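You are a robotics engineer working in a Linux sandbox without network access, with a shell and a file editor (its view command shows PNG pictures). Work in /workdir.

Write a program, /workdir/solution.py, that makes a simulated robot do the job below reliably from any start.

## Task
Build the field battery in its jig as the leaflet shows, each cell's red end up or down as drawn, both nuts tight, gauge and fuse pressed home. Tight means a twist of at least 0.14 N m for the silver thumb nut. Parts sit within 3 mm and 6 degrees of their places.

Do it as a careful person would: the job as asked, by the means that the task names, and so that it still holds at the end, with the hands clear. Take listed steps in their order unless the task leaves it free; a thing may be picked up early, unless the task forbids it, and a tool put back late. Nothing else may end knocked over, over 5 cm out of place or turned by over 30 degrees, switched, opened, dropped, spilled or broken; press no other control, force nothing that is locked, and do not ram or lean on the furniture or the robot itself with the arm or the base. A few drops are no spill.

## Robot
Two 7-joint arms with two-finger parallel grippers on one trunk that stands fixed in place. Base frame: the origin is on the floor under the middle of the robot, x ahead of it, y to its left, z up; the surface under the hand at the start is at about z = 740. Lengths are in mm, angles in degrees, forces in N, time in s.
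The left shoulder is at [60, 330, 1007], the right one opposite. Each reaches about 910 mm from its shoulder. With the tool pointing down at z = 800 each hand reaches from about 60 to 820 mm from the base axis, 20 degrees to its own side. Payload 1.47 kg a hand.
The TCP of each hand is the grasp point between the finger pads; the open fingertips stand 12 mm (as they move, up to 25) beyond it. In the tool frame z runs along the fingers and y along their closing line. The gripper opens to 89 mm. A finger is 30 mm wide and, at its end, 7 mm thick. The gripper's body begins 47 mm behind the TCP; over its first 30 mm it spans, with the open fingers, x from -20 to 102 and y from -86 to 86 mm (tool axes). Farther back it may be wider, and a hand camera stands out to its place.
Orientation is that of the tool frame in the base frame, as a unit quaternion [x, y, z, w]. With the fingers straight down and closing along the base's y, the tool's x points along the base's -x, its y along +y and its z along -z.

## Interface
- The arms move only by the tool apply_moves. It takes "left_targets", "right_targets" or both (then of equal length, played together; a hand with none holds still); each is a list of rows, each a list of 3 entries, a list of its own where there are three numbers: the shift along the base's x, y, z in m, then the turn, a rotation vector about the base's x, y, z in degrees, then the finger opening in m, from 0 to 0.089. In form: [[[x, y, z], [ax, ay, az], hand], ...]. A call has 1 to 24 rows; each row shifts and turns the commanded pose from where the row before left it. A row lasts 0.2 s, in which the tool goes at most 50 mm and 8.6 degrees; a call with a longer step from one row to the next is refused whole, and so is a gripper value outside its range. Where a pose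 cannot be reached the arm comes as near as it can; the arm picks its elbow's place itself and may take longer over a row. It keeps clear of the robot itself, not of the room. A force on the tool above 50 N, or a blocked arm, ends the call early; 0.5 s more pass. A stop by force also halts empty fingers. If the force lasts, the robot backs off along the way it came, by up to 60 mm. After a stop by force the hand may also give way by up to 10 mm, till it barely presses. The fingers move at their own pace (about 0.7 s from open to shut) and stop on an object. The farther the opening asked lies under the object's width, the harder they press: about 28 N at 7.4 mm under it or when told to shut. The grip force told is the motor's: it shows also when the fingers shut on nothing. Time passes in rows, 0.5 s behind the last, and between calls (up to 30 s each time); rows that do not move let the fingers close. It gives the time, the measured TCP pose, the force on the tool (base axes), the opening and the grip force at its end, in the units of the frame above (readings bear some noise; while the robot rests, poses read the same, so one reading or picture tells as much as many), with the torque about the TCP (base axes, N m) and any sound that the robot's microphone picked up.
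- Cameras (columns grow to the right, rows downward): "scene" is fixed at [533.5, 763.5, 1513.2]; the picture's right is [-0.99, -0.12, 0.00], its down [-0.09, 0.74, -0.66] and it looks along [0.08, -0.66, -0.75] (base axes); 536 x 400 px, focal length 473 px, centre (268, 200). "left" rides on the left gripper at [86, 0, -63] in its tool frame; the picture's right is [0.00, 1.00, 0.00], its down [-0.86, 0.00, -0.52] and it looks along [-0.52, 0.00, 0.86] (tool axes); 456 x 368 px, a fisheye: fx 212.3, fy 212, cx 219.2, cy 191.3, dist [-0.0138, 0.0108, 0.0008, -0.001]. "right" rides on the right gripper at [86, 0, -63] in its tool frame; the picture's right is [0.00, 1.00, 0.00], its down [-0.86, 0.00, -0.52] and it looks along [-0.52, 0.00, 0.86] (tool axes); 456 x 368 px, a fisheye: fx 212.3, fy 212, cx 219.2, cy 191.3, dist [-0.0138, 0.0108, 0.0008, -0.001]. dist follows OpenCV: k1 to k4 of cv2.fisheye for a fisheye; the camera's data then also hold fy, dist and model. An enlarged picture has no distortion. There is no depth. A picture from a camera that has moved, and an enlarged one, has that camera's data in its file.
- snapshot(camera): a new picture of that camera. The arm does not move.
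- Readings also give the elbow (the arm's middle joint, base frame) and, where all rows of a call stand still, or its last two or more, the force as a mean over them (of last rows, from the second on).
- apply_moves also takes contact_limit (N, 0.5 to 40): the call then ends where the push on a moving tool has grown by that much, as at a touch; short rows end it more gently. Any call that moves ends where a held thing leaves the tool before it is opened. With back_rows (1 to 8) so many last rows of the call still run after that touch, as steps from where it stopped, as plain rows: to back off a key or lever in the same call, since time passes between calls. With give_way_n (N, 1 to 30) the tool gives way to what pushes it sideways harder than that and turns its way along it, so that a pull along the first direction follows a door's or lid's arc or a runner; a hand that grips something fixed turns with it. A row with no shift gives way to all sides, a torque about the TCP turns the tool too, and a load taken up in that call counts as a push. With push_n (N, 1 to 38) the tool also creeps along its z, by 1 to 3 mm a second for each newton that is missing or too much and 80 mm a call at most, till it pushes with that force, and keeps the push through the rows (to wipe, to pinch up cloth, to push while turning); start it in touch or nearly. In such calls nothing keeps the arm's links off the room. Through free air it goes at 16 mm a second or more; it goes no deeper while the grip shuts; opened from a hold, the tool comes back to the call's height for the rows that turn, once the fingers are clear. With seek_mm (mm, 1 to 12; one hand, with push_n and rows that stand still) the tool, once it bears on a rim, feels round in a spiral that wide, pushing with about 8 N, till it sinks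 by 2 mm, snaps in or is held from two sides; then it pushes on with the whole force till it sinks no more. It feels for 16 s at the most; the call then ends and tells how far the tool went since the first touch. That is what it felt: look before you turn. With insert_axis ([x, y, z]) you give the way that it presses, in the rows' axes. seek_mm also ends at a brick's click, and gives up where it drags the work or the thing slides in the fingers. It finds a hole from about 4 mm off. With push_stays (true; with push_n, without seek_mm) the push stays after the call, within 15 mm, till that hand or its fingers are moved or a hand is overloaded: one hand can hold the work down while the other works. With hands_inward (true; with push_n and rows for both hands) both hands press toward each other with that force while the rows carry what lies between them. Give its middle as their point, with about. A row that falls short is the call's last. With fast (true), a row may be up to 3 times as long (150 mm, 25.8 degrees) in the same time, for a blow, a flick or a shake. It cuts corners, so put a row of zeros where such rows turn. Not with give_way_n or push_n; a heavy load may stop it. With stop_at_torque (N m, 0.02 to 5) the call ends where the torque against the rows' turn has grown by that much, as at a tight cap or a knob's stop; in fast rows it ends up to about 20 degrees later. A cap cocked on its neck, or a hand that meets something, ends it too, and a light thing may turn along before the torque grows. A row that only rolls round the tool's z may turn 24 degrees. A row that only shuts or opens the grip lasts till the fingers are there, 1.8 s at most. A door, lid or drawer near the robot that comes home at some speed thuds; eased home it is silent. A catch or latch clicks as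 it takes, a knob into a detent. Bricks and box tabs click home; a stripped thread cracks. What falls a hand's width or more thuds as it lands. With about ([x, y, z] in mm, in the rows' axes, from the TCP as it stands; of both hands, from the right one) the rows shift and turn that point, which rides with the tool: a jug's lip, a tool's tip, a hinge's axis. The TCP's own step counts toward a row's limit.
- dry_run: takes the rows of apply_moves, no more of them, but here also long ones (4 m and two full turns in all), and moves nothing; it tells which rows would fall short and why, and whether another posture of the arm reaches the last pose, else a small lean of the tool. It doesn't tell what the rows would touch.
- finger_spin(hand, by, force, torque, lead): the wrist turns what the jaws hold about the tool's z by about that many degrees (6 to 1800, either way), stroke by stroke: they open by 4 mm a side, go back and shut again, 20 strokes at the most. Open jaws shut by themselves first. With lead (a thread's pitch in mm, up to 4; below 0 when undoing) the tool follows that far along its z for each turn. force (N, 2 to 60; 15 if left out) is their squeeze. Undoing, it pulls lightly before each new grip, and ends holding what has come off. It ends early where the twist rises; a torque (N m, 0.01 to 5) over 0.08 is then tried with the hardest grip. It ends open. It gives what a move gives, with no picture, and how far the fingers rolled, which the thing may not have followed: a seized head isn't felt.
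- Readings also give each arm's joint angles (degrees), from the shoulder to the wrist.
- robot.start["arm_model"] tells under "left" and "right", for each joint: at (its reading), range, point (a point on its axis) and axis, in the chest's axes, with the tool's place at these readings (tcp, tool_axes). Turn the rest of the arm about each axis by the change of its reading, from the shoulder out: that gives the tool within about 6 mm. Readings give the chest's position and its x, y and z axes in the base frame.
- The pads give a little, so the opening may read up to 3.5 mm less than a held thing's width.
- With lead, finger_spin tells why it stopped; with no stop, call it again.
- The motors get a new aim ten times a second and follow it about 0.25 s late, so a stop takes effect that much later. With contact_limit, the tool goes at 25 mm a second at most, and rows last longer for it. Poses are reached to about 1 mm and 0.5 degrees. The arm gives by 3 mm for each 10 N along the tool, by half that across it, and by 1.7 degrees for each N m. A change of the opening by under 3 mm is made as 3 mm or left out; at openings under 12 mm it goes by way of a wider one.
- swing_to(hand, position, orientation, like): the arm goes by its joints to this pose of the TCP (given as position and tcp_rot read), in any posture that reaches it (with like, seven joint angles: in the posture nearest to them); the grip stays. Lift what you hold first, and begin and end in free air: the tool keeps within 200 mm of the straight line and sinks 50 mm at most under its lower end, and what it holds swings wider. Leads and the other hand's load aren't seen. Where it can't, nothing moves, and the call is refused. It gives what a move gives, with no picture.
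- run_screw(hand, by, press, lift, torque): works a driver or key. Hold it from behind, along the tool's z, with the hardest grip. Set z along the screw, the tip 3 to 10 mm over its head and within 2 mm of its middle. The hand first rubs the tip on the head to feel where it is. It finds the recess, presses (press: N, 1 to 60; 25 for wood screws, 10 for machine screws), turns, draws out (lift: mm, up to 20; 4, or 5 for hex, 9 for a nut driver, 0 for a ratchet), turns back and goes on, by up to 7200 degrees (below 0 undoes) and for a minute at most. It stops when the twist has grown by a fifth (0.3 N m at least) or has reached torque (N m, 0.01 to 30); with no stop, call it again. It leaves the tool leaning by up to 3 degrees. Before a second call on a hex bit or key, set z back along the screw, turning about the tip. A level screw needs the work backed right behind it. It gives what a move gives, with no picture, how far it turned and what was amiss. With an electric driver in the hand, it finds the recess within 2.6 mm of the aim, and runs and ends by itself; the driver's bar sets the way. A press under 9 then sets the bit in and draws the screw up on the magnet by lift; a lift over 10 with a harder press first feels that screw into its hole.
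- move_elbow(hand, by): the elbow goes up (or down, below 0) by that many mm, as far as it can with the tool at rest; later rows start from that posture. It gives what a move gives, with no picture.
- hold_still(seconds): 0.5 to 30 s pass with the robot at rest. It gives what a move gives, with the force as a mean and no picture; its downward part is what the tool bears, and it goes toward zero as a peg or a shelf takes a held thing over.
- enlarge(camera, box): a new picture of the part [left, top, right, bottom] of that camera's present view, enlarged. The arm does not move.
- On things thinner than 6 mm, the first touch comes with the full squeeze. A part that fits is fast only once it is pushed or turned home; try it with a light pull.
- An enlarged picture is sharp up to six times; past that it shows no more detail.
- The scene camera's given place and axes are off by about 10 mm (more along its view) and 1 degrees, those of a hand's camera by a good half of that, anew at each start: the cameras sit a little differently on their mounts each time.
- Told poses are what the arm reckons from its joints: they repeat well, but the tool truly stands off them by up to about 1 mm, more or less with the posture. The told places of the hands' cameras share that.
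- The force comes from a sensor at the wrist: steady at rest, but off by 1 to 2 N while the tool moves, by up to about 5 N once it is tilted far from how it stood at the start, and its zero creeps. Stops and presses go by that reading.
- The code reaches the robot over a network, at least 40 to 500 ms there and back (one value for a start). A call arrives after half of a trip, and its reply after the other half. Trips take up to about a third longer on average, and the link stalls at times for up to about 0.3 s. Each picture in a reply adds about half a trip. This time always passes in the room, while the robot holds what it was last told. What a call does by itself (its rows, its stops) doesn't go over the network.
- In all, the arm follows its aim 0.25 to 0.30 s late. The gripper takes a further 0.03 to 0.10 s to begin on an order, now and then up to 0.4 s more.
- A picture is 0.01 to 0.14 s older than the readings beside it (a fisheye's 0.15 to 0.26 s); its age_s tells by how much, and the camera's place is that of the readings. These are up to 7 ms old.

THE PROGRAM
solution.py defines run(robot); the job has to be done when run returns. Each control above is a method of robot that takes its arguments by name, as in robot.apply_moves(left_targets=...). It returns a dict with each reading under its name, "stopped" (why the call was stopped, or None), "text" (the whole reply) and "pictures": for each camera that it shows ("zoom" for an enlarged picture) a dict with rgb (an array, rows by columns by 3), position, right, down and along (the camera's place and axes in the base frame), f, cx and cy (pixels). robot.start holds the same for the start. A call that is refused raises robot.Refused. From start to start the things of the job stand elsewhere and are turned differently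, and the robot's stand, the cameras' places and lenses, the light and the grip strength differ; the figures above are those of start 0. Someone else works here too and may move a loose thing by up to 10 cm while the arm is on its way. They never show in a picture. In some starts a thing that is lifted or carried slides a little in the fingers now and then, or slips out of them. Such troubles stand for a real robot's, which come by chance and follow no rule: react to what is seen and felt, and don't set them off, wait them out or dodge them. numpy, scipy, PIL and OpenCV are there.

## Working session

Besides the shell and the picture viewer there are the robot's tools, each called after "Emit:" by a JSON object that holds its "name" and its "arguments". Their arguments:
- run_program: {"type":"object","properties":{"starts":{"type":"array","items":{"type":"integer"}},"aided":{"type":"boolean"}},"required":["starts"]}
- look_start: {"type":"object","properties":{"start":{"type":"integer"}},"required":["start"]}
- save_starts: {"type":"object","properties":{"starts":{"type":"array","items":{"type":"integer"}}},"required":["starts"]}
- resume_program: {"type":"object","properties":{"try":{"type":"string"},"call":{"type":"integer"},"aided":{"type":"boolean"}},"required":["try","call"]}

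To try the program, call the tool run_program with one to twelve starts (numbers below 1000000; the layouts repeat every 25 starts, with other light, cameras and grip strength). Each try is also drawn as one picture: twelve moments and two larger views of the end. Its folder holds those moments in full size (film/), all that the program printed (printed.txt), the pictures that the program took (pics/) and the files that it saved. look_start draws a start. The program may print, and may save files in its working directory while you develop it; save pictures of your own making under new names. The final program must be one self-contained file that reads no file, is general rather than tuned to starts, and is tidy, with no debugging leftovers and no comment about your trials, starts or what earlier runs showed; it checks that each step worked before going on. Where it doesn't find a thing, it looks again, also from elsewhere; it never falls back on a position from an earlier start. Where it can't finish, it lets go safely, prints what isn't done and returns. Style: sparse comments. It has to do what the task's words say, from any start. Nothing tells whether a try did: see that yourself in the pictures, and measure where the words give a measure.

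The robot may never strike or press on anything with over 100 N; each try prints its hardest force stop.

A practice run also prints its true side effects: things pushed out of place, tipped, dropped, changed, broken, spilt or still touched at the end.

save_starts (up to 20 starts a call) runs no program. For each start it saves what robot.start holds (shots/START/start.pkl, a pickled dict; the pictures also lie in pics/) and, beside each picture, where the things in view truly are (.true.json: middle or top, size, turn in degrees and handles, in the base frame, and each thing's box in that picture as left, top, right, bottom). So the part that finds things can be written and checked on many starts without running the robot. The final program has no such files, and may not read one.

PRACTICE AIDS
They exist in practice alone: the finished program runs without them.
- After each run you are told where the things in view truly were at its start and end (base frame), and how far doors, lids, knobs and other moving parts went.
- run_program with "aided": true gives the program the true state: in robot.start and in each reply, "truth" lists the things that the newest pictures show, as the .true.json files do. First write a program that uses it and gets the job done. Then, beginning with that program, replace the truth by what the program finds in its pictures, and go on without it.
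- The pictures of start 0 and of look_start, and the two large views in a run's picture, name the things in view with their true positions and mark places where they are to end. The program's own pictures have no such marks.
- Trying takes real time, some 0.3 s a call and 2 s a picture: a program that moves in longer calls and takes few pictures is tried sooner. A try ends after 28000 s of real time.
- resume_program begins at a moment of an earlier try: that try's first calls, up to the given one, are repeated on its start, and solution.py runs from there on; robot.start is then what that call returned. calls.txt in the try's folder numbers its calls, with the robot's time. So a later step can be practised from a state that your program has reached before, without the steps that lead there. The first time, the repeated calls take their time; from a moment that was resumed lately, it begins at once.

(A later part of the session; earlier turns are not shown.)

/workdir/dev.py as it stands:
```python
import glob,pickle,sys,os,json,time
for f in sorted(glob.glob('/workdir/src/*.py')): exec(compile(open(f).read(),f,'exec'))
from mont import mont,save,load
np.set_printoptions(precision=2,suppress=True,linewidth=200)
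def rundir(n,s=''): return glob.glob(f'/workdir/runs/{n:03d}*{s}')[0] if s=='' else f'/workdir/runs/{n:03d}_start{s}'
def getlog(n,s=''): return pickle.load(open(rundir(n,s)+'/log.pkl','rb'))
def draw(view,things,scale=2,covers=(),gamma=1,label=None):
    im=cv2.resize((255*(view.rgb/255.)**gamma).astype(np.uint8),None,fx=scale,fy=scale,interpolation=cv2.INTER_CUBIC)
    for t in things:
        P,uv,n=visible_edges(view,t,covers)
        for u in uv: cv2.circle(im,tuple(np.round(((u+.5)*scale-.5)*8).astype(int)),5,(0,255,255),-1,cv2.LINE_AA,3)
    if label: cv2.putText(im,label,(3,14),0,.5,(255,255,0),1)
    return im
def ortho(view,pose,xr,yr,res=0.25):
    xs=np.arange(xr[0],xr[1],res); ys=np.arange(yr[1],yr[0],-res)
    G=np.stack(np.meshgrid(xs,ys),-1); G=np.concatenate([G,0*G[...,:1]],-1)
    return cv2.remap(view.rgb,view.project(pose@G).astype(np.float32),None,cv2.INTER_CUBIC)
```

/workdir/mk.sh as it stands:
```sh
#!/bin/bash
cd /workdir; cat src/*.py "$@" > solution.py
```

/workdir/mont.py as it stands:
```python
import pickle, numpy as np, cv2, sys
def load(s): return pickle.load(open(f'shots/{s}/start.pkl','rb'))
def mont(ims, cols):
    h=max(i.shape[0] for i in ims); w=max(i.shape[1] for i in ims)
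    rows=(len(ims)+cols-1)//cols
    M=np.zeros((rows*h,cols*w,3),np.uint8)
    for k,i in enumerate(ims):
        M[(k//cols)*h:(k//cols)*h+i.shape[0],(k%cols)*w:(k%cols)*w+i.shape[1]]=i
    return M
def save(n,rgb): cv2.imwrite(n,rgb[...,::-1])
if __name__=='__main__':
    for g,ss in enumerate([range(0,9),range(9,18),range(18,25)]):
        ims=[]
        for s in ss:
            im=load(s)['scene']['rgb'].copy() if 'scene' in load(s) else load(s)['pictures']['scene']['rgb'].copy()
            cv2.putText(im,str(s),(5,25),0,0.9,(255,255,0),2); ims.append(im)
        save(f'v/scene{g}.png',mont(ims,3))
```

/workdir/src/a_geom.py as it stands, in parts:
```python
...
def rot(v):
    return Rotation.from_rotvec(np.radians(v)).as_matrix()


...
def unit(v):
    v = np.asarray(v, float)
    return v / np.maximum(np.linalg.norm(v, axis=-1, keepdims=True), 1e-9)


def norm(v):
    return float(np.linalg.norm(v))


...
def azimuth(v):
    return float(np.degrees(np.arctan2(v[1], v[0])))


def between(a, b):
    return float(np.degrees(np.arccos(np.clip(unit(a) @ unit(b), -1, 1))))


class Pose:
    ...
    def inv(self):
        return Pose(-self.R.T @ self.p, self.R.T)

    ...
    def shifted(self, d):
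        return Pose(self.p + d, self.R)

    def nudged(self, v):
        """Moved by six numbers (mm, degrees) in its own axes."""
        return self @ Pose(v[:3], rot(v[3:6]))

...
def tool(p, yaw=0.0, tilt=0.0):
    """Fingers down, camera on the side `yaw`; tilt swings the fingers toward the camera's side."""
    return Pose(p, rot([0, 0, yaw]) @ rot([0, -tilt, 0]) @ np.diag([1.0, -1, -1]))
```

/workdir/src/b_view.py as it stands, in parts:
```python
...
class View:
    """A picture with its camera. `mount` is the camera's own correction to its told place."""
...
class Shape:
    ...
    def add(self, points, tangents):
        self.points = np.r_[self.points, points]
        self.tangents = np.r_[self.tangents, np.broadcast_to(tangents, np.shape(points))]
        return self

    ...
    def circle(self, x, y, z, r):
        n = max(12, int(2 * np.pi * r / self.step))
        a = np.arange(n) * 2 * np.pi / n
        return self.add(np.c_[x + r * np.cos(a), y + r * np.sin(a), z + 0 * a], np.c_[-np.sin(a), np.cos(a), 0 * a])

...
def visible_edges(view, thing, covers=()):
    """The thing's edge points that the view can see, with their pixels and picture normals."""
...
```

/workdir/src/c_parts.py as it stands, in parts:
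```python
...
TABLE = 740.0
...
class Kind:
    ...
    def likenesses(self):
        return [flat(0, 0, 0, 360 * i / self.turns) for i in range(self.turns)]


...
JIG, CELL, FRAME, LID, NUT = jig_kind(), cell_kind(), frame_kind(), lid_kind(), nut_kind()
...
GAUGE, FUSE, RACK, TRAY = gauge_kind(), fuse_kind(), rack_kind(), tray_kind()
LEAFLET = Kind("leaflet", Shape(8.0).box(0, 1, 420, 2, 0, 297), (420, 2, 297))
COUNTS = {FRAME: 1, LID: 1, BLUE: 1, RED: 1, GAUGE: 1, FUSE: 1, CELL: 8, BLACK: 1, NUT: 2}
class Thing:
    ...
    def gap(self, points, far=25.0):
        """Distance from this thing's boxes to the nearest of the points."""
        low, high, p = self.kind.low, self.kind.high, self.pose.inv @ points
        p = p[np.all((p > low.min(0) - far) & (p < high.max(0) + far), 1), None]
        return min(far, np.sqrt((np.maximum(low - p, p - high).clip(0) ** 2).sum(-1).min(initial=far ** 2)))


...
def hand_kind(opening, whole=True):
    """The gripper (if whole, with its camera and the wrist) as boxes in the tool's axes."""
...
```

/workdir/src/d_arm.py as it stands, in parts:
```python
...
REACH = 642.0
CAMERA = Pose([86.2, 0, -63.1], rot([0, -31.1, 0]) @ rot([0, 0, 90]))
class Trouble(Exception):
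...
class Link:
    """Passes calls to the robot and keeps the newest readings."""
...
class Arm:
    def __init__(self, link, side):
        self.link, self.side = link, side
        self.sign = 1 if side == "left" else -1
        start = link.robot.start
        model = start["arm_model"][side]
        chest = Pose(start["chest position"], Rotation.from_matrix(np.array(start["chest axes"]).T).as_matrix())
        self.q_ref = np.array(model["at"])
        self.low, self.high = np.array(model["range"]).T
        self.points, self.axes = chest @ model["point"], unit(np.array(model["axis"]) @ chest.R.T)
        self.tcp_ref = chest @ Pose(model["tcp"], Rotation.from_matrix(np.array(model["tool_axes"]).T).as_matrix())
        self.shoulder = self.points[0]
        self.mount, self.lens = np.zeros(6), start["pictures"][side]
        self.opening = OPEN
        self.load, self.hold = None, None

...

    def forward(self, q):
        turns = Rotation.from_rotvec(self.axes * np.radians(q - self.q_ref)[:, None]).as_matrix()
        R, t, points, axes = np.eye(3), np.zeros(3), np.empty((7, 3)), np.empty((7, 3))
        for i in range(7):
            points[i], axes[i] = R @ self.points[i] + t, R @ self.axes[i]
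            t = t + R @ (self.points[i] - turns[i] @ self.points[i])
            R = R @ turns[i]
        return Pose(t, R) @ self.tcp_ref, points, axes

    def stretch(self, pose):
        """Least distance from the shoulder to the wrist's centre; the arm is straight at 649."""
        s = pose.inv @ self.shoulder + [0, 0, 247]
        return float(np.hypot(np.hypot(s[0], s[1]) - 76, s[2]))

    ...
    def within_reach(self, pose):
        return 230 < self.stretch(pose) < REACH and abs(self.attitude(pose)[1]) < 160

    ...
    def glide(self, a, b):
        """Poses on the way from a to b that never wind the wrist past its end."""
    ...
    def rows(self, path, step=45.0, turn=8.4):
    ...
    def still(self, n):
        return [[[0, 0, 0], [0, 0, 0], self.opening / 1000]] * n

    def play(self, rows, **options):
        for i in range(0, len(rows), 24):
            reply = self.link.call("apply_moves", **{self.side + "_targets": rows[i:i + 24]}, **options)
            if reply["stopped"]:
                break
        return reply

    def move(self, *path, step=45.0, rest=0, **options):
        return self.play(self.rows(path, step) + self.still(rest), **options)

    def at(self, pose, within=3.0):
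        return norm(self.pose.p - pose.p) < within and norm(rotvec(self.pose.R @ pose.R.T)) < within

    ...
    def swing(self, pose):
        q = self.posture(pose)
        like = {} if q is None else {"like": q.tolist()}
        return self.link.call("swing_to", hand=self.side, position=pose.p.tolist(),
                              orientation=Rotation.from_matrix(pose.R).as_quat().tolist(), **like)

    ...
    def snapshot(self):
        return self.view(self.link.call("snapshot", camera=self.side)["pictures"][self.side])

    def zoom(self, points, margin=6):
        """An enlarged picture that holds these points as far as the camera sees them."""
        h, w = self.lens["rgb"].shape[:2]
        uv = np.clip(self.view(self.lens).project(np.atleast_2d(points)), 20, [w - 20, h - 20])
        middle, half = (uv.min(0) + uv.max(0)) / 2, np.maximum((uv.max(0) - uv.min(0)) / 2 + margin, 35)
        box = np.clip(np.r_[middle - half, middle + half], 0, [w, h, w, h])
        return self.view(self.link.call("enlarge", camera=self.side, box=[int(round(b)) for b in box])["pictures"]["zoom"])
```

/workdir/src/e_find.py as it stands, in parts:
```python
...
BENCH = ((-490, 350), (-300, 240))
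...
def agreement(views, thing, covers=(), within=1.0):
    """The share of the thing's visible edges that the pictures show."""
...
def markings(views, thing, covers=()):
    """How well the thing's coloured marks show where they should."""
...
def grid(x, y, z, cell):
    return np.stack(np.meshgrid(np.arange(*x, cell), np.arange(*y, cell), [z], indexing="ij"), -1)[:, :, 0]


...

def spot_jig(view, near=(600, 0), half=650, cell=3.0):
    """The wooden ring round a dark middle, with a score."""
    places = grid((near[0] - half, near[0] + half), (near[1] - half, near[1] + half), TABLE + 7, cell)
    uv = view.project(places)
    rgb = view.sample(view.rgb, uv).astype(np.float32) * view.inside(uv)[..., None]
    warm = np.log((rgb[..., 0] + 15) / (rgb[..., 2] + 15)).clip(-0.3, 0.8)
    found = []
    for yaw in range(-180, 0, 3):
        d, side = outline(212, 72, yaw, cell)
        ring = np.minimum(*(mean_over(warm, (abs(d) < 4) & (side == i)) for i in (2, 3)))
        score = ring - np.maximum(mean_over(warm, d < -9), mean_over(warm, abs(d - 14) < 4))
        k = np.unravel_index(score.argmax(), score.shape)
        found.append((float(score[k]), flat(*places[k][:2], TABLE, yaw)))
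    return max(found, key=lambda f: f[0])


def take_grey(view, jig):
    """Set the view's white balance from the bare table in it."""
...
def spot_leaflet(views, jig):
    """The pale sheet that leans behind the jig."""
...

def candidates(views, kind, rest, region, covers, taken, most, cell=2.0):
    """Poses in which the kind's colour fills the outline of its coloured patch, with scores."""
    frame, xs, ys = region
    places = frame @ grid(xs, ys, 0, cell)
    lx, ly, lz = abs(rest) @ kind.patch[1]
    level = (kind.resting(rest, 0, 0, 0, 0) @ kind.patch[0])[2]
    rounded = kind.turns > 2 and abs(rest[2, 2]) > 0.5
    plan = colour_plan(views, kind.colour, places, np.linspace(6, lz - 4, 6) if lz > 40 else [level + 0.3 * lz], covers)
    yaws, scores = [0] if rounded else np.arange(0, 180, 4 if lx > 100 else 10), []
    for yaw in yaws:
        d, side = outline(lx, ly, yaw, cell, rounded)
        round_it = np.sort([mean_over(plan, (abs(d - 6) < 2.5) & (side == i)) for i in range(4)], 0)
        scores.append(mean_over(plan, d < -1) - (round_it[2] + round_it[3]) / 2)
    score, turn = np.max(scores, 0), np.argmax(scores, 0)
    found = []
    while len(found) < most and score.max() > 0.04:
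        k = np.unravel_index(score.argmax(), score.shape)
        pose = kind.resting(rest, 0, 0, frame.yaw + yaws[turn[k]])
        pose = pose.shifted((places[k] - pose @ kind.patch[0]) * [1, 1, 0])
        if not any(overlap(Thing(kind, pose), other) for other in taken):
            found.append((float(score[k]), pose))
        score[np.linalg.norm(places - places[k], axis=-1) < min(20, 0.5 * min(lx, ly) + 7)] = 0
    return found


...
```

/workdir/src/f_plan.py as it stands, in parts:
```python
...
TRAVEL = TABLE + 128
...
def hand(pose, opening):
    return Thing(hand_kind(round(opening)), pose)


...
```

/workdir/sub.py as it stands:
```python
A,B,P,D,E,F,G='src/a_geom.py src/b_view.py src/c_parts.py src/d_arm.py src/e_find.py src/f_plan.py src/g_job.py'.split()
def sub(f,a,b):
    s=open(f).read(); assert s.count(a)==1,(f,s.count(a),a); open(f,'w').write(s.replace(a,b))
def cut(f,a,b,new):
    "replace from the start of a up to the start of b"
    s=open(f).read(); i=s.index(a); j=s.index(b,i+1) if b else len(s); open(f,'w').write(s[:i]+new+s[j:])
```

View /workdir/v/z.png

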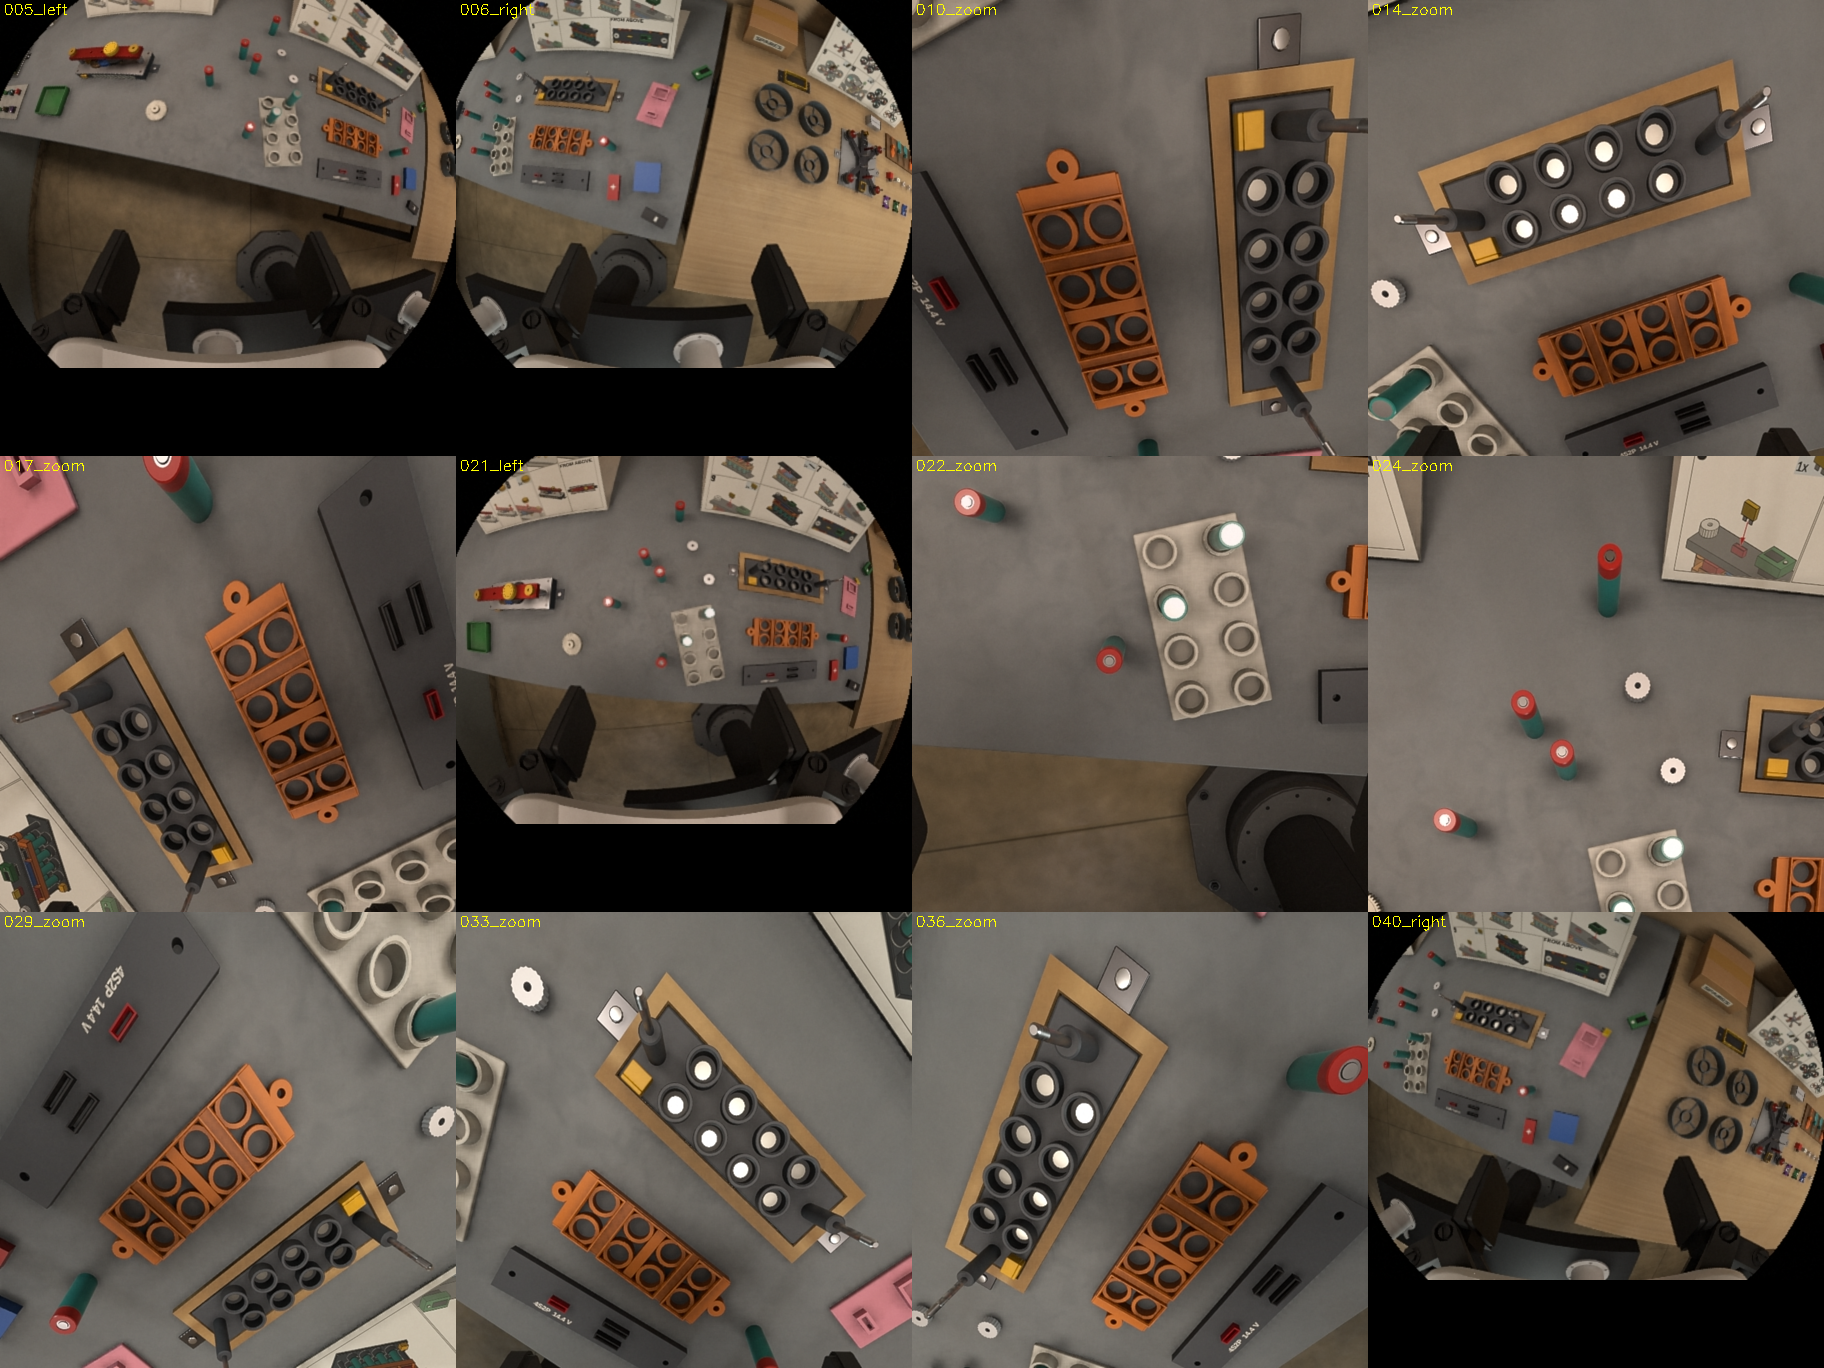

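```bash
cd /workdir && cat > src/g_bench.py <<'EOF'

# ---------------------------------------------------------------- knowing the bench

def facing(arm, eye, target, roll=0.0):
    """A tool pose whose camera looks at the target from `eye`, or from as near to it as the arm gets."""
    for _ in range(40):
        d = unit(target - eye)
        R = rot(unit(np.cross(-Z, d)) * between(-Z, d)) @ tool(eye, azimuth(eye - arm.shoulder) + roll, 31.1).R
        pose = Pose(eye - R @ CAMERA.p, R)
        if arm.stretch(pose) < REACH - 25:
            break
        eye = eye - 15 * unit((eye - arm.shoulder) * [1, 1, 0])
    return pose


def square(frame, x, y, half_x, half_y, heights=(0,)):
    return frame @ [[x + i * half_x, y + j * half_y, z] for i in (-1, 1) for j in (-1, 1) for z in heights]


def calibrate(arm, views, rough):
    """Correct the arm's camera mount from its views of the jig, and return the jig."""
    corners, seen = square(Pose(), 0, 0, 90, 40, (0, 80)), []
    for view in views:
        pose = spot_jig(view, rough.p, 60, 1.5, rough.yaw + np.arange(-8, 9))[1]
        jig = settle([view], Thing(JIG, pose), (10, 10, 10, 3, 3, 3), (8, 6, 4, 3, 2, 2))
        if agreement([view], jig) > 0.6:
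            seen.append((view, view.pose.inv @ jig.pose @ corners))
    if len(seen) < 2:
        raise Trouble("the jig does not show clearly")

    def misfit(x):
        points = rough.nudged([x[6], x[7], 0, 0, 0, x[8]]) @ corners
        return np.concatenate([(v.told.nudged(x[:6]).inv @ points - q).ravel() for v, q in seen] + [x[:3] / 4, x[3:6] * 3])

    x = least_squares(misfit, np.zeros(9), loss="soft_l1").x
    arm.mount[:] = x[:6]
    jig = Thing(JIG, rough.nudged([x[6], x[7], 0, 0, 0, x[8]]))
    return settle([v for v, _ in seen], jig, (5, 5, 0, 0, 0, 2), (6, 4, 3, 3, 2, 2), mount=arm.mount)


class Bench:
    """Where everything stands, and the ways of the two arms between it."""

    def __init__(self, robot):
        self.link = Link(robot)
        self.arms = [Arm(self.link, "right"), Arm(self.link, "left")]
        self.frame = self.jig = None
        self.fixed, self.loose, self.built = [], [], []

    def other(self, arm):
        return self.arms[arm is self.arms[0]]

    def things(self, but=None):
        return [t for t in self.fixed + self.built + self.loose if t is not but]

    def clear(self, arm, path):
        """Whether the hand and its load get along the path without touching the leaflet or the other hand."""
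        other = self.other(arm)
        cloud = np.concatenate([t.cloud for t in self.fixed if t.kind is LEAFLET] + [hand(other.pose, other.width).cloud])
        for pose in path[:-1]:
            moving = [hand(pose, arm.width)] + ([arm.carried(pose)] if arm.load else [])
            if not arm.within_reach(pose) or min(t.gap(cloud) for t in moving) < 8:
                return False
        return True

    def above(self, arm, pose):
        bottom = min(t.bottom for t in [hand(pose, 20)] + ([arm.carried(pose)] if arm.load else []))
        return pose.shifted(Z * max(0.0, TRAVEL - bottom))

    def rise(self, arm):
        top = self.above(arm, arm.pose)
        if not arm.at(top, 1):
            arm.go(top, step=20)

    def travel(self, arm, goal, alone=True):
        """Go over the bench to a pose in free air."""
        if alone:
            self.park(self.other(arm))
        self.rise(arm)
        start = arm.pose

        def drawn_back(pose, by):
            return pose.shifted(by * (0.4 * Z - unit(self.frame.R[:, 1] + unit((pose.p - arm.shoulder) * [1, 1, 0]))))

        for first, last in ((0, 0), (70, 0), (0, 70), (70, 70), (140, 140), (210, 210)):
            stops = [start, drawn_back(start, first), drawn_back(goal, last), goal]
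            path = [self.above(arm, p) for a, b in zip(stops, stops[1:]) if norm(a.p - b.p) or a.R is not b.R for p in arm.glide(a, b)]
            if self.clear(arm, path):
                arm.go(*path, goal, rest=2)
                break
        if not arm.at(goal):
            arm.go(drawn_back(arm.pose, 150))
            arm.swing(drawn_back(goal, 150))
            arm.go(goal, rest=2)
        if not arm.at(goal):
            raise Trouble(f"the {arm.side} hand does not get to its place")

    def park(self, arm):
        place = tool([250, arm.sign * 600, 1050], arm.sign * 50)
        if not arm.at(place, 10):
            self.travel(arm, place, False)

    def find_jig(self):
        for x, y in ((420, 300), (480, 150), (330, 480)):
            found = []
            for arm in self.arms:
                arm.swing(tool([x, arm.sign * y, 1080], 0, 31))
                arm.play(arm.still(3))
                found.append(spot_jig(arm.snapshot()))
            score, self.frame = max(found, key=lambda f: f[0])
            if score > 0.18:
                return
        raise Trouble("no jig is to be seen")

    def look_from(self, arm, eye, target, roll=0.0):
        self.travel(arm, facing(arm, self.frame @ eye, self.frame @ target, roll))

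    def tour(self, arm, aside=0.0):
        """Pictures of this arm's half of the bench: those of the jig, the close ones and the wide ones."""
        s, of_jig, close, wide = -arm.sign, [], [], []
        side = [(300 * s, 100), (300 * s, -170)]
        for eye, target, roll, spots in (((40 * s, -70, 270), (0, 0, 0), 80 * s, []),
                                         ((0, -130, 280), (0, -50, 0), -80 * s, [(0, -190)]),
                                         ((10 * s, -210, 300), (200 * s, -60, 0), 0, side),
                                         ((260 * s, -90, 400), (260 * s, -60, 0), 0, side)):
            self.look_from(arm, np.add(eye, [aside, -abs(aside), 0]), target, roll)
            of_jig.append(arm.zoom(square(self.frame, 0, 0, 120, 50, (0, 60))))
            close += [arm.zoom(square(self.frame, x, y, 170, 150), 0) for x, y in spots]
            wide.append(arm.snapshot())
        return of_jig, close, wide

    def survey(self):
        self.find_jig()
        views, wides, jigs = [], [], []
        for arm in self.arms:
            of_jig, close, wide = self.tour(arm)
            jigs.append(calibrate(arm, of_jig, self.frame))
            views, wides = views + of_jig + close, wides + wide
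        near = min(range(2), key=lambda i: norm(self.arms[i].shoulder - self.frame.p))
        self.frame = jigs[near].pose
        for view in views + wides:
            take_grey(view, self.frame)
        self.jig = max((Thing(JIG, self.frame @ turn) for turn in JIG.likenesses()), key=lambda jig: markings(views, jig))
        self.fixed = [self.jig, spot_leaflet(wides, self.frame)]
        for kind in (RACK, TRAY):
            self.fixed += find(views + wides, kind, (self.frame, *BENCH), self.fixed, 1, [self.jig])
        for kind in COUNTS:
            self.take_stock(views + wides, kind)

    def take_stock(self, views, kind, region=BENCH):
        """Look in the views for those of this kind that are not accounted for."""
        known = self.loose + self.built + [arm.carried() for arm in self.arms if arm.load]
        missing = COUNTS[kind] - sum(t.kind is kind for t in known)
        if missing > 0:
            self.loose += find(views, kind, (self.frame, *region), self.fixed + self.built, missing, [self.jig] + self.loose)

    def look_again(self, aside):
        views = []
        for arm in self.arms:
            views += [take_grey(view, self.frame) for group in self.tour(arm, aside) for view in group]
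        self.loose = []
        for kind in COUNTS:
            self.take_stock(views, kind)
EOF
python - <<'EOF'
from sub import *
sub(E,'def spot_jig(view, near=(600, 0), half=650, cell=3.0):','def spot_jig(view, near=(600, 0), half=650, cell=3.0, yaws=range(-180, 0, 3)):')
sub(E,'''    places = grid((near[0] - half, near[0] + half), (near[1] - half, near[1] + half), TABLE + 7, cell)''','''    places = grid(*((c - half - 130, c + half + 130) for c in near[:2]), TABLE + 7, cell)''')
sub(E,'half=650','half=520')
sub(E,'for yaw in range(-180, 0, 3):','for yaw in yaws:')
sub(E,'''        pose = pose.shifted((places[k] - pose @ kind.patch[0]) * [1, 1, 0])
''','''        pose = pose.shifted((places[k] - pose @ kind.patch[0]) * [1, 1, 0] + Z * height_under(places[k], covers))
''')
sub(E,'''def candidates(''','''def height_under(point, things):
    """How far the rack or the tray raises what stands at this point."""
    under = [t for t in things if t.kind in (RACK, TRAY) and np.all(abs(t.pose.inv @ point)[:2] < t.kind.size[:2] / 2)]
    return max([t.kind.size[2] for t in under], default=0.0)


def candidates(''')
sub(D,'''    def forward(self, q):''','''    def carried(self, pose=None):
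        return Thing(self.load, (pose or self.pose) @ self.hold.inv)

    def forward(self, q):''')
sub(D,'''    def at(self, pose''','''    def go(self, *path, **options):
        """A move through free air, which nothing should stop."""
        reply = self.move(*path, **options)
        if self.load and self.width < self.held_width - 3:
            name, self.load = self.load.name, None
            raise Trouble(f"the {name} slipped out")
        if reply["stopped"] and not self.at(path[-1]):
            self.link.last_stop = reply["stopped"]

    def at(self, pose''')
sub(D,'self.load, self.hold = None, None','self.load, self.hold, self.held_width = None, None, 0.0')
EOF
sed -i "s#src/g_job.py'.split()#src/g_bench.py src/h_job.py'.split()#; s#A,B,P,D,E,F,G=#A,B,P,D,E,F,G,H=#" sub.py
cat > hook.py <<'EOF'


import pickle as _pk, time as _time
LOG=dict(views=[],fits=[],calls=[],marks=[]); _N=[0]; _T0=_time.time()
def _P(p): return (p.p.copy(),p.R.copy())
def _TH(t): return (t.kind.name,)+_P(t.pose)
_call=Link.call
def _hcall(self,name,**a):
    _N[0]+=1
    try: r=_call(self,name,**a)
    except Trouble as e:
        LOG['calls'].append(dict(n=_N[0],name=name,args=a,refused=str(e))); raise
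    LOG['calls'].append(dict(n=_N[0],name=name,args=a,reply={k:v for k,v in r.items() if k not in('pictures','arm_model')})); return r
Link.call=_hcall
_view=Arm.view
def _hview(self,pic):
    v=_view(self,pic)
    if pic is not self.lens:
        v.n=_N[0]; LOG['views'].append(dict(n=v.n,side=self.side,pic={k:x for k,x in pic.items() if k!='rgb'},tcp=_P(self.pose),width=self.width,mount=self.mount.copy()))
    return v
Arm.view=_hview
_settle=settle; _QUIET=[0]
def settle(views,thing,*a,**k):
    b=_TH(thing); r=_settle(views,thing,*a,**k)
    if not _QUIET[0]:
        cov=k.get('covers',a[2] if len(a)>2 else ())
        LOG['fits'].append(dict(at=_N[0],views=[v.n for v in views],before=b,after=_TH(thing),covers=[_TH(c) for c in cov if c is not thing],slack=a[0] if a else k.get('slack')))
    return r
_find=find
def find(*a,**k):
    _QUIET[0]+=1
    try: return _find(*a,**k)
    finally: _QUIET[0]-=1
def note(tag,job=None,**k):
    st=None if job is None else dict(frame=_P(job.frame),fixed=[_TH(t) for t in job.fixed],loose=[_TH(t) for t in job.loose],dbg=[getattr(t,'dbg',None) for t in job.fixed+job.loose],built=[_TH(t) for t in job.built],arms=[dict(mount=a.mount.copy(),opening=a.opening,load=a.load and a.load.name,hold=a.hold and _P(a.hold),held_width=a.held_width) for a in job.arms])
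    LOG['marks'].append(dict(n=_N[0],tag=tag,state=st,wall=_time.time()-_T0,**k))
def dump(): _pk.dump(LOG,open('log.pkl','wb'))
EOF
cat > probe.py <<'EOF'
def run(robot):
    b=Bench(robot); LOG['start']={k:v for k,v in robot.start.items() if k!='pictures'}
    try:
        b.survey(); note('survey',b)
        lf=b.fixed[1]; a=b.arms[1]
        b.look_from(a,(-40,-110,300),(b.frame.inv@(lf.pose@[-40,0,170])))
        a.zoom(lf.pose@[[-110,0,260],[110,0,260],[-110,0,160],[110,0,160]],0)
        a.zoom(lf.pose@[[-210,0,297],[210,0,297],[-210,0,0],[210,0,0]],0)
        b.park(a)
    finally: dump()
EOF
./mk.sh hook.py probe.py && python -c "import solution"
```

```text
(no output)
```

Emit:
{"name": "run_program", "arguments": {"starts": [0,1,3,11], "aided": true}}

```text
start 0: the program ran to its end; ended at 113 s after 51 calls; force stops 0; side effects: none; picture: runs/011_start0/film.png
truly, at the start (base frame, mm): lithium cell middle [728.0, 320.0, 772.0], turned -81.0 degrees; lithium cell middle [597.0, 223.0, 772.0], turned -92.0 degrees; lithium cell middle [616.0, 334.0, 778.0], turned -103.0 degrees; lithium cell middle [635.0, 460.0, 772.0], turned 95.0 degrees; lithium cell middle [745.0, 393.0, 772.0], turned 82.0 degrees; lithium cell middle [704.0, 415.0, 772.0], turned 4.0 degrees; lithium cell middle [864.0, 378.0, 772.0], turned 31.0 degrees; lithium cell middle [644.0, 279.0, 778.0], turned -103.0 degrees; orange frame middle [573.0, 91.0, 749.0], turned 88.0 degrees; red contact block middle [580.0, -56.0, 747.0], turned -78.0 degrees; blue contact block middle [560.0, -175.0, 747.0], turned -167.0 degrees; black contact block middle [386.0, -144.0, 747.0], turned 109.0 degrees; pack lid middle [478.0, 65.0, 749.0], turned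 -104.0 degrees; silver thumb nut middle [657.0, 218.0, 746.0], turned 39.0 degrees; silver thumb nut middle [604.0, 417.0, 746.0], turned -116.0 degrees; pack fuse middle [494.0, -72.0, 743.0], turned -104.0 degrees
truly, at the end (base frame, mm): lithium cell middle [728.0, 320.0, 772.0], turned -81.0 degrees; lithium cell middle [597.0, 223.0, 772.0], turned -92.0 degrees; lithium cell middle [616.0, 334.0, 778.0], turned -103.0 degrees; lithium cell middle [635.0, 460.0, 772.0], turned 95.0 degrees; lithium cell middle [745.0, 393.0, 772.0], turned 82.0 degrees; lithium cell middle [704.0, 415.0, 772.0], turned 4.0 degrees; lithium cell middle [864.0, 378.0, 772.0], turned 31.0 degrees; lithium cell middle [644.0, 279.0, 778.0], turned -103.0 degrees; orange frame middle [573.0, 91.0, 749.0], turned 88.0 degrees; red contact block middle [580.0, -56.0, 747.0], turned -78.0 degrees; blue contact block middle [560.0, -175.0, 747.0], turned -167.0 degrees; black contact block middle [386.0, -144.0, 747.0], turned 109.0 degrees; pack lid middle [478.0, 65.0, 749.0], turned -104.0 degrees; silver thumb nut middle [657.0, 218.0, 746.0], turned 39.0 degrees; silver thumb nut middle [604.0, 417.0, 746.0], turned -116.0 degrees; pack fuse middle [494.0, -72.0, 743.0], turned -104.0 degrees

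start 1: the program crashed; ended at 104 s after 52 calls; force stops 0; side effects: none; picture: runs/011_start1/film.png
truly, at the start (base frame, mm): lithium cell middle [299.0, 684.0, 772.0], turned 122.0 degrees; lithium cell middle [310.0, 382.0, 772.0], turned -52.0 degrees; lithium cell middle [354.0, 537.0, 778.0], turned -59.0 degrees; lithium cell middle [571.0, 721.0, 772.0], turned 107.0 degrees; lithium cell middle [357.0, 440.0, 772.0], turned -122.0 degrees; lithium cell middle [364.0, 664.0, 772.0], turned -73.0 degrees; lithium cell middle [205.0, 600.0, 772.0], turned -61.0 degrees; lithium cell middle [413.0, 516.0, 778.0], turned -59.0 degrees; orange frame middle [480.0, 347.0, 749.0], turned -58.0 degrees; red contact block middle [496.0, 67.0, 747.0], turned 43.0 degrees; blue contact block middle [642.0, 154.0, 747.0], turned -149.0 degrees; black contact block middle [545.0, 137.0, 747.0], turned -39.0 degrees; pack lid middle [432.0, 278.0, 749.0], turned -52.0 degrees; silver thumb nut middle [461.0, 649.0, 746.0], turned 180.0 degrees; silver thumb nut middle [321.0, 611.0, 746.0], turned 81.0 degrees; pack fuse middle [826.0, 235.0, 743.0], turned -2.0 degrees
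truly, at the end (base frame, mm): lithium cell middle [299.0, 684.0, 772.0], turned 122.0 degrees; lithium cell middle [310.0, 382.0, 772.0], turned -52.0 degrees; lithium cell middle [354.0, 537.0, 778.0], turned -59.0 degrees; lithium cell middle [571.0, 721.0, 772.0], turned 107.0 degrees; lithium cell middle [357.0, 440.0, 772.0], turned -122.0 degrees; lithium cell middle [364.0, 664.0, 772.0], turned -73.0 degrees; lithium cell middle [205.0, 600.0, 772.0], turned -61.0 degrees; lithium cell middle [413.0, 516.0, 778.0], turned -59.0 degrees; orange frame middle [480.0, 347.0, 749.0], turned -58.0 degrees; red contact block middle [496.0, 67.0, 747.0], turned 43.0 degrees; blue contact block middle [642.0, 154.0, 747.0], turned -149.0 degrees; black contact block middle [545.0, 137.0, 747.0], turned -39.0 degrees; pack lid middle [432.0, 278.0, 749.0], turned -52.0 degrees; silver thumb nut middle [461.0, 649.0, 746.0], turned 180.0 degrees; silver thumb nut middle [321.0, 611.0, 746.0], turned 81.0 degrees; pack fuse middle [826.0, 235.0, 743.0], turned -2.0 degrees
Traceback (most recent call last):
  File "solution.py", line 492, in call
    reply = getattr(self.robot, name)(**arguments)
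Refused: it found no way there; nothing moved

During handling of the above exception, another exception occurred:

Traceback (most recent call last):
  File "solution.py", line 1260, in run
    b.look_from(a,(-40,-110,300),(b.frame.inv@(lf.pose@[-40,0,170])))
    ~~~~~~~~~~~^^^^^^^^^^^^^^^^^^^^^^^^^^^^^^^^^^^^^^^^^^^^^^^^^^^^^^
  File "solution.py", line 1170, in look_from
    self.travel(arm, facing(arm, self.frame @ eye, self.frame @ target, roll))
    ~~~~~~~~~~~^^^^^^^^^^^^^^^^^^^^^^^^^^^^^^^^^^^^^^^^^^^^^^^^^^^^^^^^^^^^^^^
  File "solution.py", line 1147, in travel
    arm.swing(drawn_back(goal, 150))
    ~~~~~~~~~^^^^^^^^^^^^^^^^^^^^^^^
  File "solution.py", line 623, in swing
    return self.link.call("swing_to", hand=self.side, position=pose.p.tolist(),
           ~~~~~~~~~~~~~~^^^^^^^^^^^^^^^^^^^^^^^^^^^^^^^^^^^^^^^^^^^^^^^^^^^^^^
  File "solution.py", line 1227, in _hcall
    try: r=_call(self,name,**a)
           ~~~~~^^^^^^^^^^^^^^^
  File "solution.py", line 494, in call
    raise Trouble(f"{name} was refused: {refusal}")
<run_path>.Trouble: swing_to was refused: it found no way there; nothing moved

start 3: the program ran to its end; ended at 113 s after 51 calls; force stops 0; side effects: none; picture: runs/011_start3/film.png
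truly, at the start (base frame, mm): lithium cell middle [546.0, 346.0, 772.0], turned -102.0 degrees; lithium cell middle [641.0, 318.0, 772.0], turned -140.0 degrees; lithium cell middle [618.0, 229.0, 778.0], turned -100.0 degrees; lithium cell middle [736.0, 188.0, 772.0], turned -173.0 degrees; lithium cell middle [845.0, 282.0, 772.0], turned -129.0 degrees; lithium cell middle [482.0, 188.0, 772.0], turned 83.0 degrees; lithium cell middle [697.0, 328.0, 772.0], turned -17.0 degrees; lithium cell middle [649.0, 175.0, 778.0], turned -100.0 degrees; orange frame middle [585.0, 6.0, 749.0], turned -103.0 degrees; red contact block middle [610.0, -140.0, 747.0], turned 9.0 degrees; blue contact block middle [542.0, -237.0, 747.0], turned 55.0 degrees; black contact block middle [451.0, -142.0, 747.0], turned -27.0 degrees; pack lid middle [509.0, 37.0, 749.0], turned -95.0 degrees; silver thumb nut middle [712.0, 147.0, 746.0], turned -160.0 degrees; silver thumb nut middle [792.0, 291.0, 746.0], turned 25.0 degrees; pack fuse middle [423.0, -240.0, 743.0], turned 78.0 degrees
truly, at the end (base frame, mm): lithium cell middle [546.0, 346.0, 772.0], turned -102.0 degrees; lithium cell middle [641.0, 318.0, 772.0], turned -140.0 degrees; lithium cell middle [618.0, 229.0, 778.0], turned -100.0 degrees; lithium cell middle [736.0, 188.0, 772.0], turned -173.0 degrees; lithium cell middle [845.0, 282.0, 772.0], turned -129.0 degrees; lithium cell middle [482.0, 188.0, 772.0], turned 83.0 degrees; lithium cell middle [697.0, 328.0, 772.0], turned -17.0 degrees; lithium cell middle [649.0, 175.0, 778.0], turned -100.0 degrees; orange frame middle [585.0, 6.0, 749.0], turned -103.0 degrees; red contact block middle [610.0, -140.0, 747.0], turned 9.0 degrees; blue contact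 block middle [542.0, -237.0, 747.0], turned 55.0 degrees; black contact block middle [451.0, -142.0, 747.0], turned -27.0 degrees; pack lid middle [509.0, 37.0, 749.0], turned -95.0 degrees; silver thumb nut middle [712.0, 147.0, 746.0], turned -160.0 degrees; silver thumb nut middle [792.0, 291.0, 746.0], turned 25.0 degrees; pack fuse middle [423.0, -240.0, 743.0], turned 78.0 degrees

start 11: the program ran to its end; ended at 139 s after 51 calls; force stops 0; side effects: none; picture: runs/011_start11/film.png
truly, at the start (base frame, mm): lithium cell middle [569.0, 30.0, 772.0], turned -93.0 degrees; lithium cell middle [482.0, 115.0, 772.0], turned 44.0 degrees; lithium cell middle [616.0, 134.0, 778.0], turned -103.0 degrees; lithium cell middle [746.0, 141.0, 772.0], turned 161.0 degrees; lithium cell middle [640.0, 215.0, 772.0], turned 152.0 degrees; lithium cell middle [415.0, -163.0, 772.0], turned 64.0 degrees; lithium cell middle [704.0, 263.0, 772.0], turned 78.0 degrees; lithium cell middle [644.0, 79.0, 778.0], turned -103.0 degrees; orange frame middle [585.0, -94.0, 749.0], turned -103.0 degrees; red contact block middle [451.0, -255.0, 747.0], turned -14.0 degrees; blue contact block middle [524.0, -241.0, 747.0], turned -13.0 degrees; black contact block middle [449.0, -340.0, 747.0], turned -80.0 degrees; pack lid middle [498.0, -77.0, 749.0], turned -100.0 degrees; silver thumb nut middle [544.0, 248.0, 746.0], turned 21.0 degrees; silver thumb nut middle [478.0, 72.0, 746.0], turned -101.0 degrees; pack fuse middle [507.0, -339.0, 743.0], turned 140.0 degrees
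truly, at the end (base frame, mm): lithium cell middle [569.0, 30.0, 772.0], turned -93.0 degrees; lithium cell middle [482.0, 115.0, 772.0], turned 44.0 degrees; lithium cell middle [616.0, 134.0, 778.0], turned -103.0 degrees; lithium cell middle [746.0, 141.0, 772.0], turned 161.0 degrees; lithium cell middle [640.0, 215.0, 772.0], turned 152.0 degrees; lithium cell middle [415.0, -163.0, 772.0], turned 64.0 degrees; lithium cell middle [704.0, 263.0, 772.0], turned 78.0 degrees; lithium cell middle [644.0, 79.0, 778.0], turned -103.0 degrees; orange frame middle [585.0, -94.0, 749.0], turned -103.0 degrees; red contact block middle [451.0, -255.0, 747.0], turned -14.0 degrees; blue contact block middle [524.0, -241.0, 747.0], turned -13.0 degrees; black contact block middle [449.0, -340.0, 747.0], turned -80.0 degrees; pack lid middle [498.0, -77.0, 749.0], turned -100.0 degrees; silver thumb nut middle [544.0, 248.0, 746.0], turned 21.0 degrees; silver thumb nut middle [478.0, 72.0, 746.0], turned -101.0 degrees; pack fuse middle [507.0, -339.0, 743.0], turned 140.0 degrees
```

```bash
cd /workdir && cat > an.py <<'EOF'
from dev import *
KINDS={k.name:k for k in list(globals().values()) if isinstance(k,Kind)}
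NAMES={'lithium cell':CELL,'orange frame':FRAME,'red contact block':RED,'blue contact block':BLUE,'black contact block':BLACK,'pack lid':LID,'silver thumb nut':NUT,'pack fuse':FUSE}
def TH(t): return Thing(KINDS[t[0]],Pose(t[1],t[2]))
def truth(s):
    T={}
    for c in ['scene','left','right']:
        for t in json.load(open(f'/workdir/shots/{s%25}/pics/000_{c}.true.json'))['things']: T[(t['name'],tuple(t['centre']))]=t
    return list(T.values())
class Run:
    def __init__(s,n,start=None):
        s.dir=glob.glob(f'/workdir/runs/{n:03d}*')[0] if start is None else f'/workdir/runs/{n:03d}_start{start}'
        s.start=start; s.log=pickle.load(open(s.dir+'/log.pkl','rb')); s.V={v['n']:v for v in s.log['views']}; s.calls={c['n']:c for c in s.log['calls']}; s.marks=s.log['marks']; s.fits=s.log['fits']
    def mount(s,side):
        m=[m for m in s.marks if m['state']]
        return m[0]['state']['arms'][side=='left']['mount'].copy() if m else np.zeros(6)
    def view(s,n,mount=None):
        v=s.V[n]; f=[f for f in glob.glob(f'{s.dir}/pics/{n:03d}_*.png')][0]
        pic=dict(v['pic'],rgb=cv2.imread(f)[...,::-1].copy()); t=Pose(*v['tcp'])
        w=View(pic,t@CAMERA,s.mount(v['side']) if mount is None else mount,[Thing(hand_kind(round(v['width']+1),False),t)]); w.n=n; w.tcp=t; w.side=v['side']; return w
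    def tcp(s,n,side):
        r=s.calls[n]['reply']; return Pose(r[side+'_position'],Rotation.from_quat(r[side+'_tcp_rot']).as_matrix())
    def trace(s,a=0,b=9999):
        for n,c in s.calls.items():
            if a<=n<=b:
                for m in s.marks:
                    if m['n']==n-1: print('  --',m['tag'])
                A=c['args']; r=c.get('reply',{})
                if c['name'] in('enlarge','snapshot'): print(n,c['name']); continue
                side='left' if 'left_targets' in A or A.get('hand')=='left' else 'right'; rows=A.get(side+'_targets',[])
                o={k:v for k,v in A.items() if not k.endswith('targets') and k not in('hand','position','orientation','like')}
                d=np.sum([x[0] for x in rows],0)*1000 if rows else np.zeros(3); w=np.sum([x[1] for x in rows],0) if rows else np.zeros(3)
                if not r: print(n,c['name'],'REFUSED',c['refused']); continue
                L=lambda v,k=1: ','.join(f'{x:.{k}f}' for x in v)
                print(n,c['name'][:5],side[0],len(rows),f"d={L(d)} w={norm(w):.0f} g={rows[-1][2]*1000 if rows else 0:.0f}",o or '',f"> {L(r[side+'_position'])} F={L(r[side+'_wrist_force'])} M={L(r[side+'_moment'],2)} w={r[side+'_gripper_width']} g={r[side+'_grasp_force']}",(r['stopped'] or '')[:70])
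    def show(s,ns,cols=3,scale=1,gamma=.8,out='v/z.png',overlay=True):
        ims=[]
        for n in ns:
            v=s.view(n); F=[f for f in s.fits if n in f['views']] if overlay else []; im=draw(v,[],scale,gamma=gamma,label=str(n))
            for f in F:
                P,uv,_=visible_edges(v,TH(f['after']),[TH(c) for c in f['covers']])
                for u in uv: cv2.circle(im,tuple(np.round(((u+.5)*scale-.5)*8).astype(int)),4,(0,255,255),-1,cv2.LINE_AA,3)
            ims.append(im)
        save(out,mont(ims,cols))
    def stock(s):
        st=[m for m in s.marks if m['tag']=='survey'][0]['state']; T=truth(s.start); J=Pose(*st['frame']); out=f'{s.start} J{J.p[:2].round(1)}{J.yaw:.1f}'
        for t,d in zip(st['fixed']+st['loose'],st['dbg']):
            t=TH(t); tt=[u for u in T if NAMES[u['name']] is t.kind]
            e=min([np.r_[t.middle-u['centre']+(t.kind is LID)*4.5*Z,abs(between(t.pose.R[:,2],Z)-u['tilt'])] for u in tt],key=norm) if tt else None
            if d: out+=f' {t.kind.name[:3]}{d[0]}'+('' if e is None else f'/{norm(e):.0f}' if norm(e)<5 else f'/BAD{norm(e):.0f}{(J.inv@t.middle).round()[:2]}')
        print(out)
EOF
cat > t.py <<'EOF'
from an import *
for s in (0,1,3,11):
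    r=Run(11,s); r.stock(); print(r.mount('left'),r.mount('right'),r.marks[0]['wall'])
r=Run(11,0); r.trace(0,20)
ims=[]
for s in (0,3,11):
    r=Run(11,s); ims+=[r.view(n).rgb for n in list(r.V)[-2:]]
save('v/z.png',mont(ims[::2]+ims[1::2],3))
EOF
python t.py
```

```text
0 J[706.5  79. ]-102.6 rac1.49 tra1.99 fra1.41/BAD36[  53. -126.] lid1.35/BAD243[-166. -141.] blu2.29/1 red2.03/1 gau2.0 fus2.23/1 cel1.96/3 cel1.78/2 cel1.77/0 cel1.76/3 cel1.61/2 cel1.49/1 cel1.11/BAD130[-304.  -38.] cel1.1/BAD181[-315.   77.] bla2.3/2 nut2.14/1 nut2.03/1
[-0.44  6.36 -7.4  -0.03  0.09  0.07] [ 1.92 -2.12 -1.3  -0.44 -0.29  0.87] 163.7434639930725
1 J[585.7 414.8]-57.9 rac1.5 tra2.15 fra1.54/2 lid1.35/BAD487[-452. -199.] blu2.35/1 red2.31/2 gau1.94 fus2.41/2 cel1.91/1 cel1.82/2 cel1.79/1 cel1.78/1 cel1.6/1 cel1.6/1 cel1.59/1 cel1.55/2 bla2.29/1 nut2.17/1 nut2.14/1
[ 6.23 -5.29  6.8   0.32 -0.2   0.22] [-5.02  0.87  1.51  0.1   0.65  0.13] 171.07872867584229
3 J[705.8 -21.7]-102.2 rac1.46 tra2.1 fra1.52/2 lid1.79/3 blu2.37/3 red2.11/1 gau1.9 fus2.39/3 cel1.93/2 cel1.91/2 cel1.8/1 cel1.66/3 cel1.65/3 cel1.54/2 cel1.51/3 cel1.44/2 bla2.31/2 nut2.02/3 nut2.01/3
[ 0.9  -2.4   2.82  0.14 -0.15 -0.52] [ 2.88  1.07 13.74 -0.27 -0.39  0.24] 160.63578057289124
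11 J[ 707.2 -121.2]-102.7 rac1.03 tra2.16 fra1.5/0 lid1.51/1 blu2.38/1 red2.37/1 gau1.96 fus2.37/1 cel1.97/1 cel1.81/1 cel1.76/1 cel1.73/1 cel1.6/2 cel1.55/2 cel1.45/BAD6[-183. -104.] cel1.27/BAD6[-228. -147.] bla2.3/0 nut2.07/2 nut1.91/1
[-0.39  2.6   0.08  0.06 -1.59  0.23] [ 6.15 -0.35  5.67  0.22  0.01 -0.06] 173.47972440719604
1 swing r 0 d=0.0,0.0,0.0 w=0 g=0  > 419.7,-300.0,1080.6 F=0.4,-1.3,0.3 M=0.17,0.05,0.12 w=88.8 g=0.1 
2 apply r 3 d=0.0,0.0,0.0 w=0 g=89  > 419.9,-299.5,1080.3 F=0.5,-1.1,0.0 M=0.14,0.05,0.10 w=88.8 g=0.1 
3 snapshot
4 swing l 0 d=0.0,0.0,0.0 w=0 g=0  > 419.8,300.1,1079.6 F=0.1,0.2,-0.1 M=-0.02,0.01,-0.01 w=88.8 g=0.1 
5 apply l 3 d=0.0,0.0,0.0 w=0 g=89  > 419.9,300.3,1079.7 F=0.1,0.1,-0.1 M=-0.02,0.01,0.00 w=88.8 g=0.1 
6 snapshot
7 apply l 14 d=-169.9,299.7,-29.7 w=58 g=89  > 249.9,599.7,1050.3 F=0.2,0.2,0.0 M=-0.04,0.03,0.00 w=88.8 g=0.0 
8 apply r 22 d=246.8,325.4,-163.2 w=115 g=89  > 666.3,24.5,916.9 F=0.4,0.1,0.0 M=0.00,0.04,0.03 w=88.8 g=0.1 
9 enlarge
10 snapshot
11 apply r 24 d=-93.3,97.6,-1.6 w=149 g=89  > 572.8,121.0,914.5 F=-0.2,-1.6,0.0 M=0.17,-0.01,0.17 w=88.8 g=0.0 
12 apply r 5 d=-4.1,4.2,-0.1 w=7 g=89  > 567.8,125.1,914.2 F=0.1,-1.7,-0.2 M=0.16,-0.01,0.18 w=88.8 g=0.1 
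13 enlarge
14 enlarge
15 snapshot
16 apply r 19 d=-78.0,-94.5,57.7 w=94 g=89  > 490.0,31.5,971.6 F=0.2,-1.7,-0.1 M=0.19,0.01,0.17 w=88.8 g=0.2 
17 enlarge
18 enlarge
19 enlarge
20 snapshotTraceback (most recent call last):
  File "/workdir/t.py", line 7, in <module>
    r=Run(11,s); ims+=[r.view(n).rgb for n in list(r.V)[-2:]]
                       ~~~~~~^^^
  File "/workdir/an.py", line 18, in view
    v=s.V[n]; f=[f for f in glob.glob(f'{s.dir}/pics/{n:03d}_*.png')][0]
                ~~~~~~~~~~~~~~~~~~~~~~~~~~~~~~~~~~~~~~~~~~~~~~~~~~~~~^^^
IndexError: list index out of range
```

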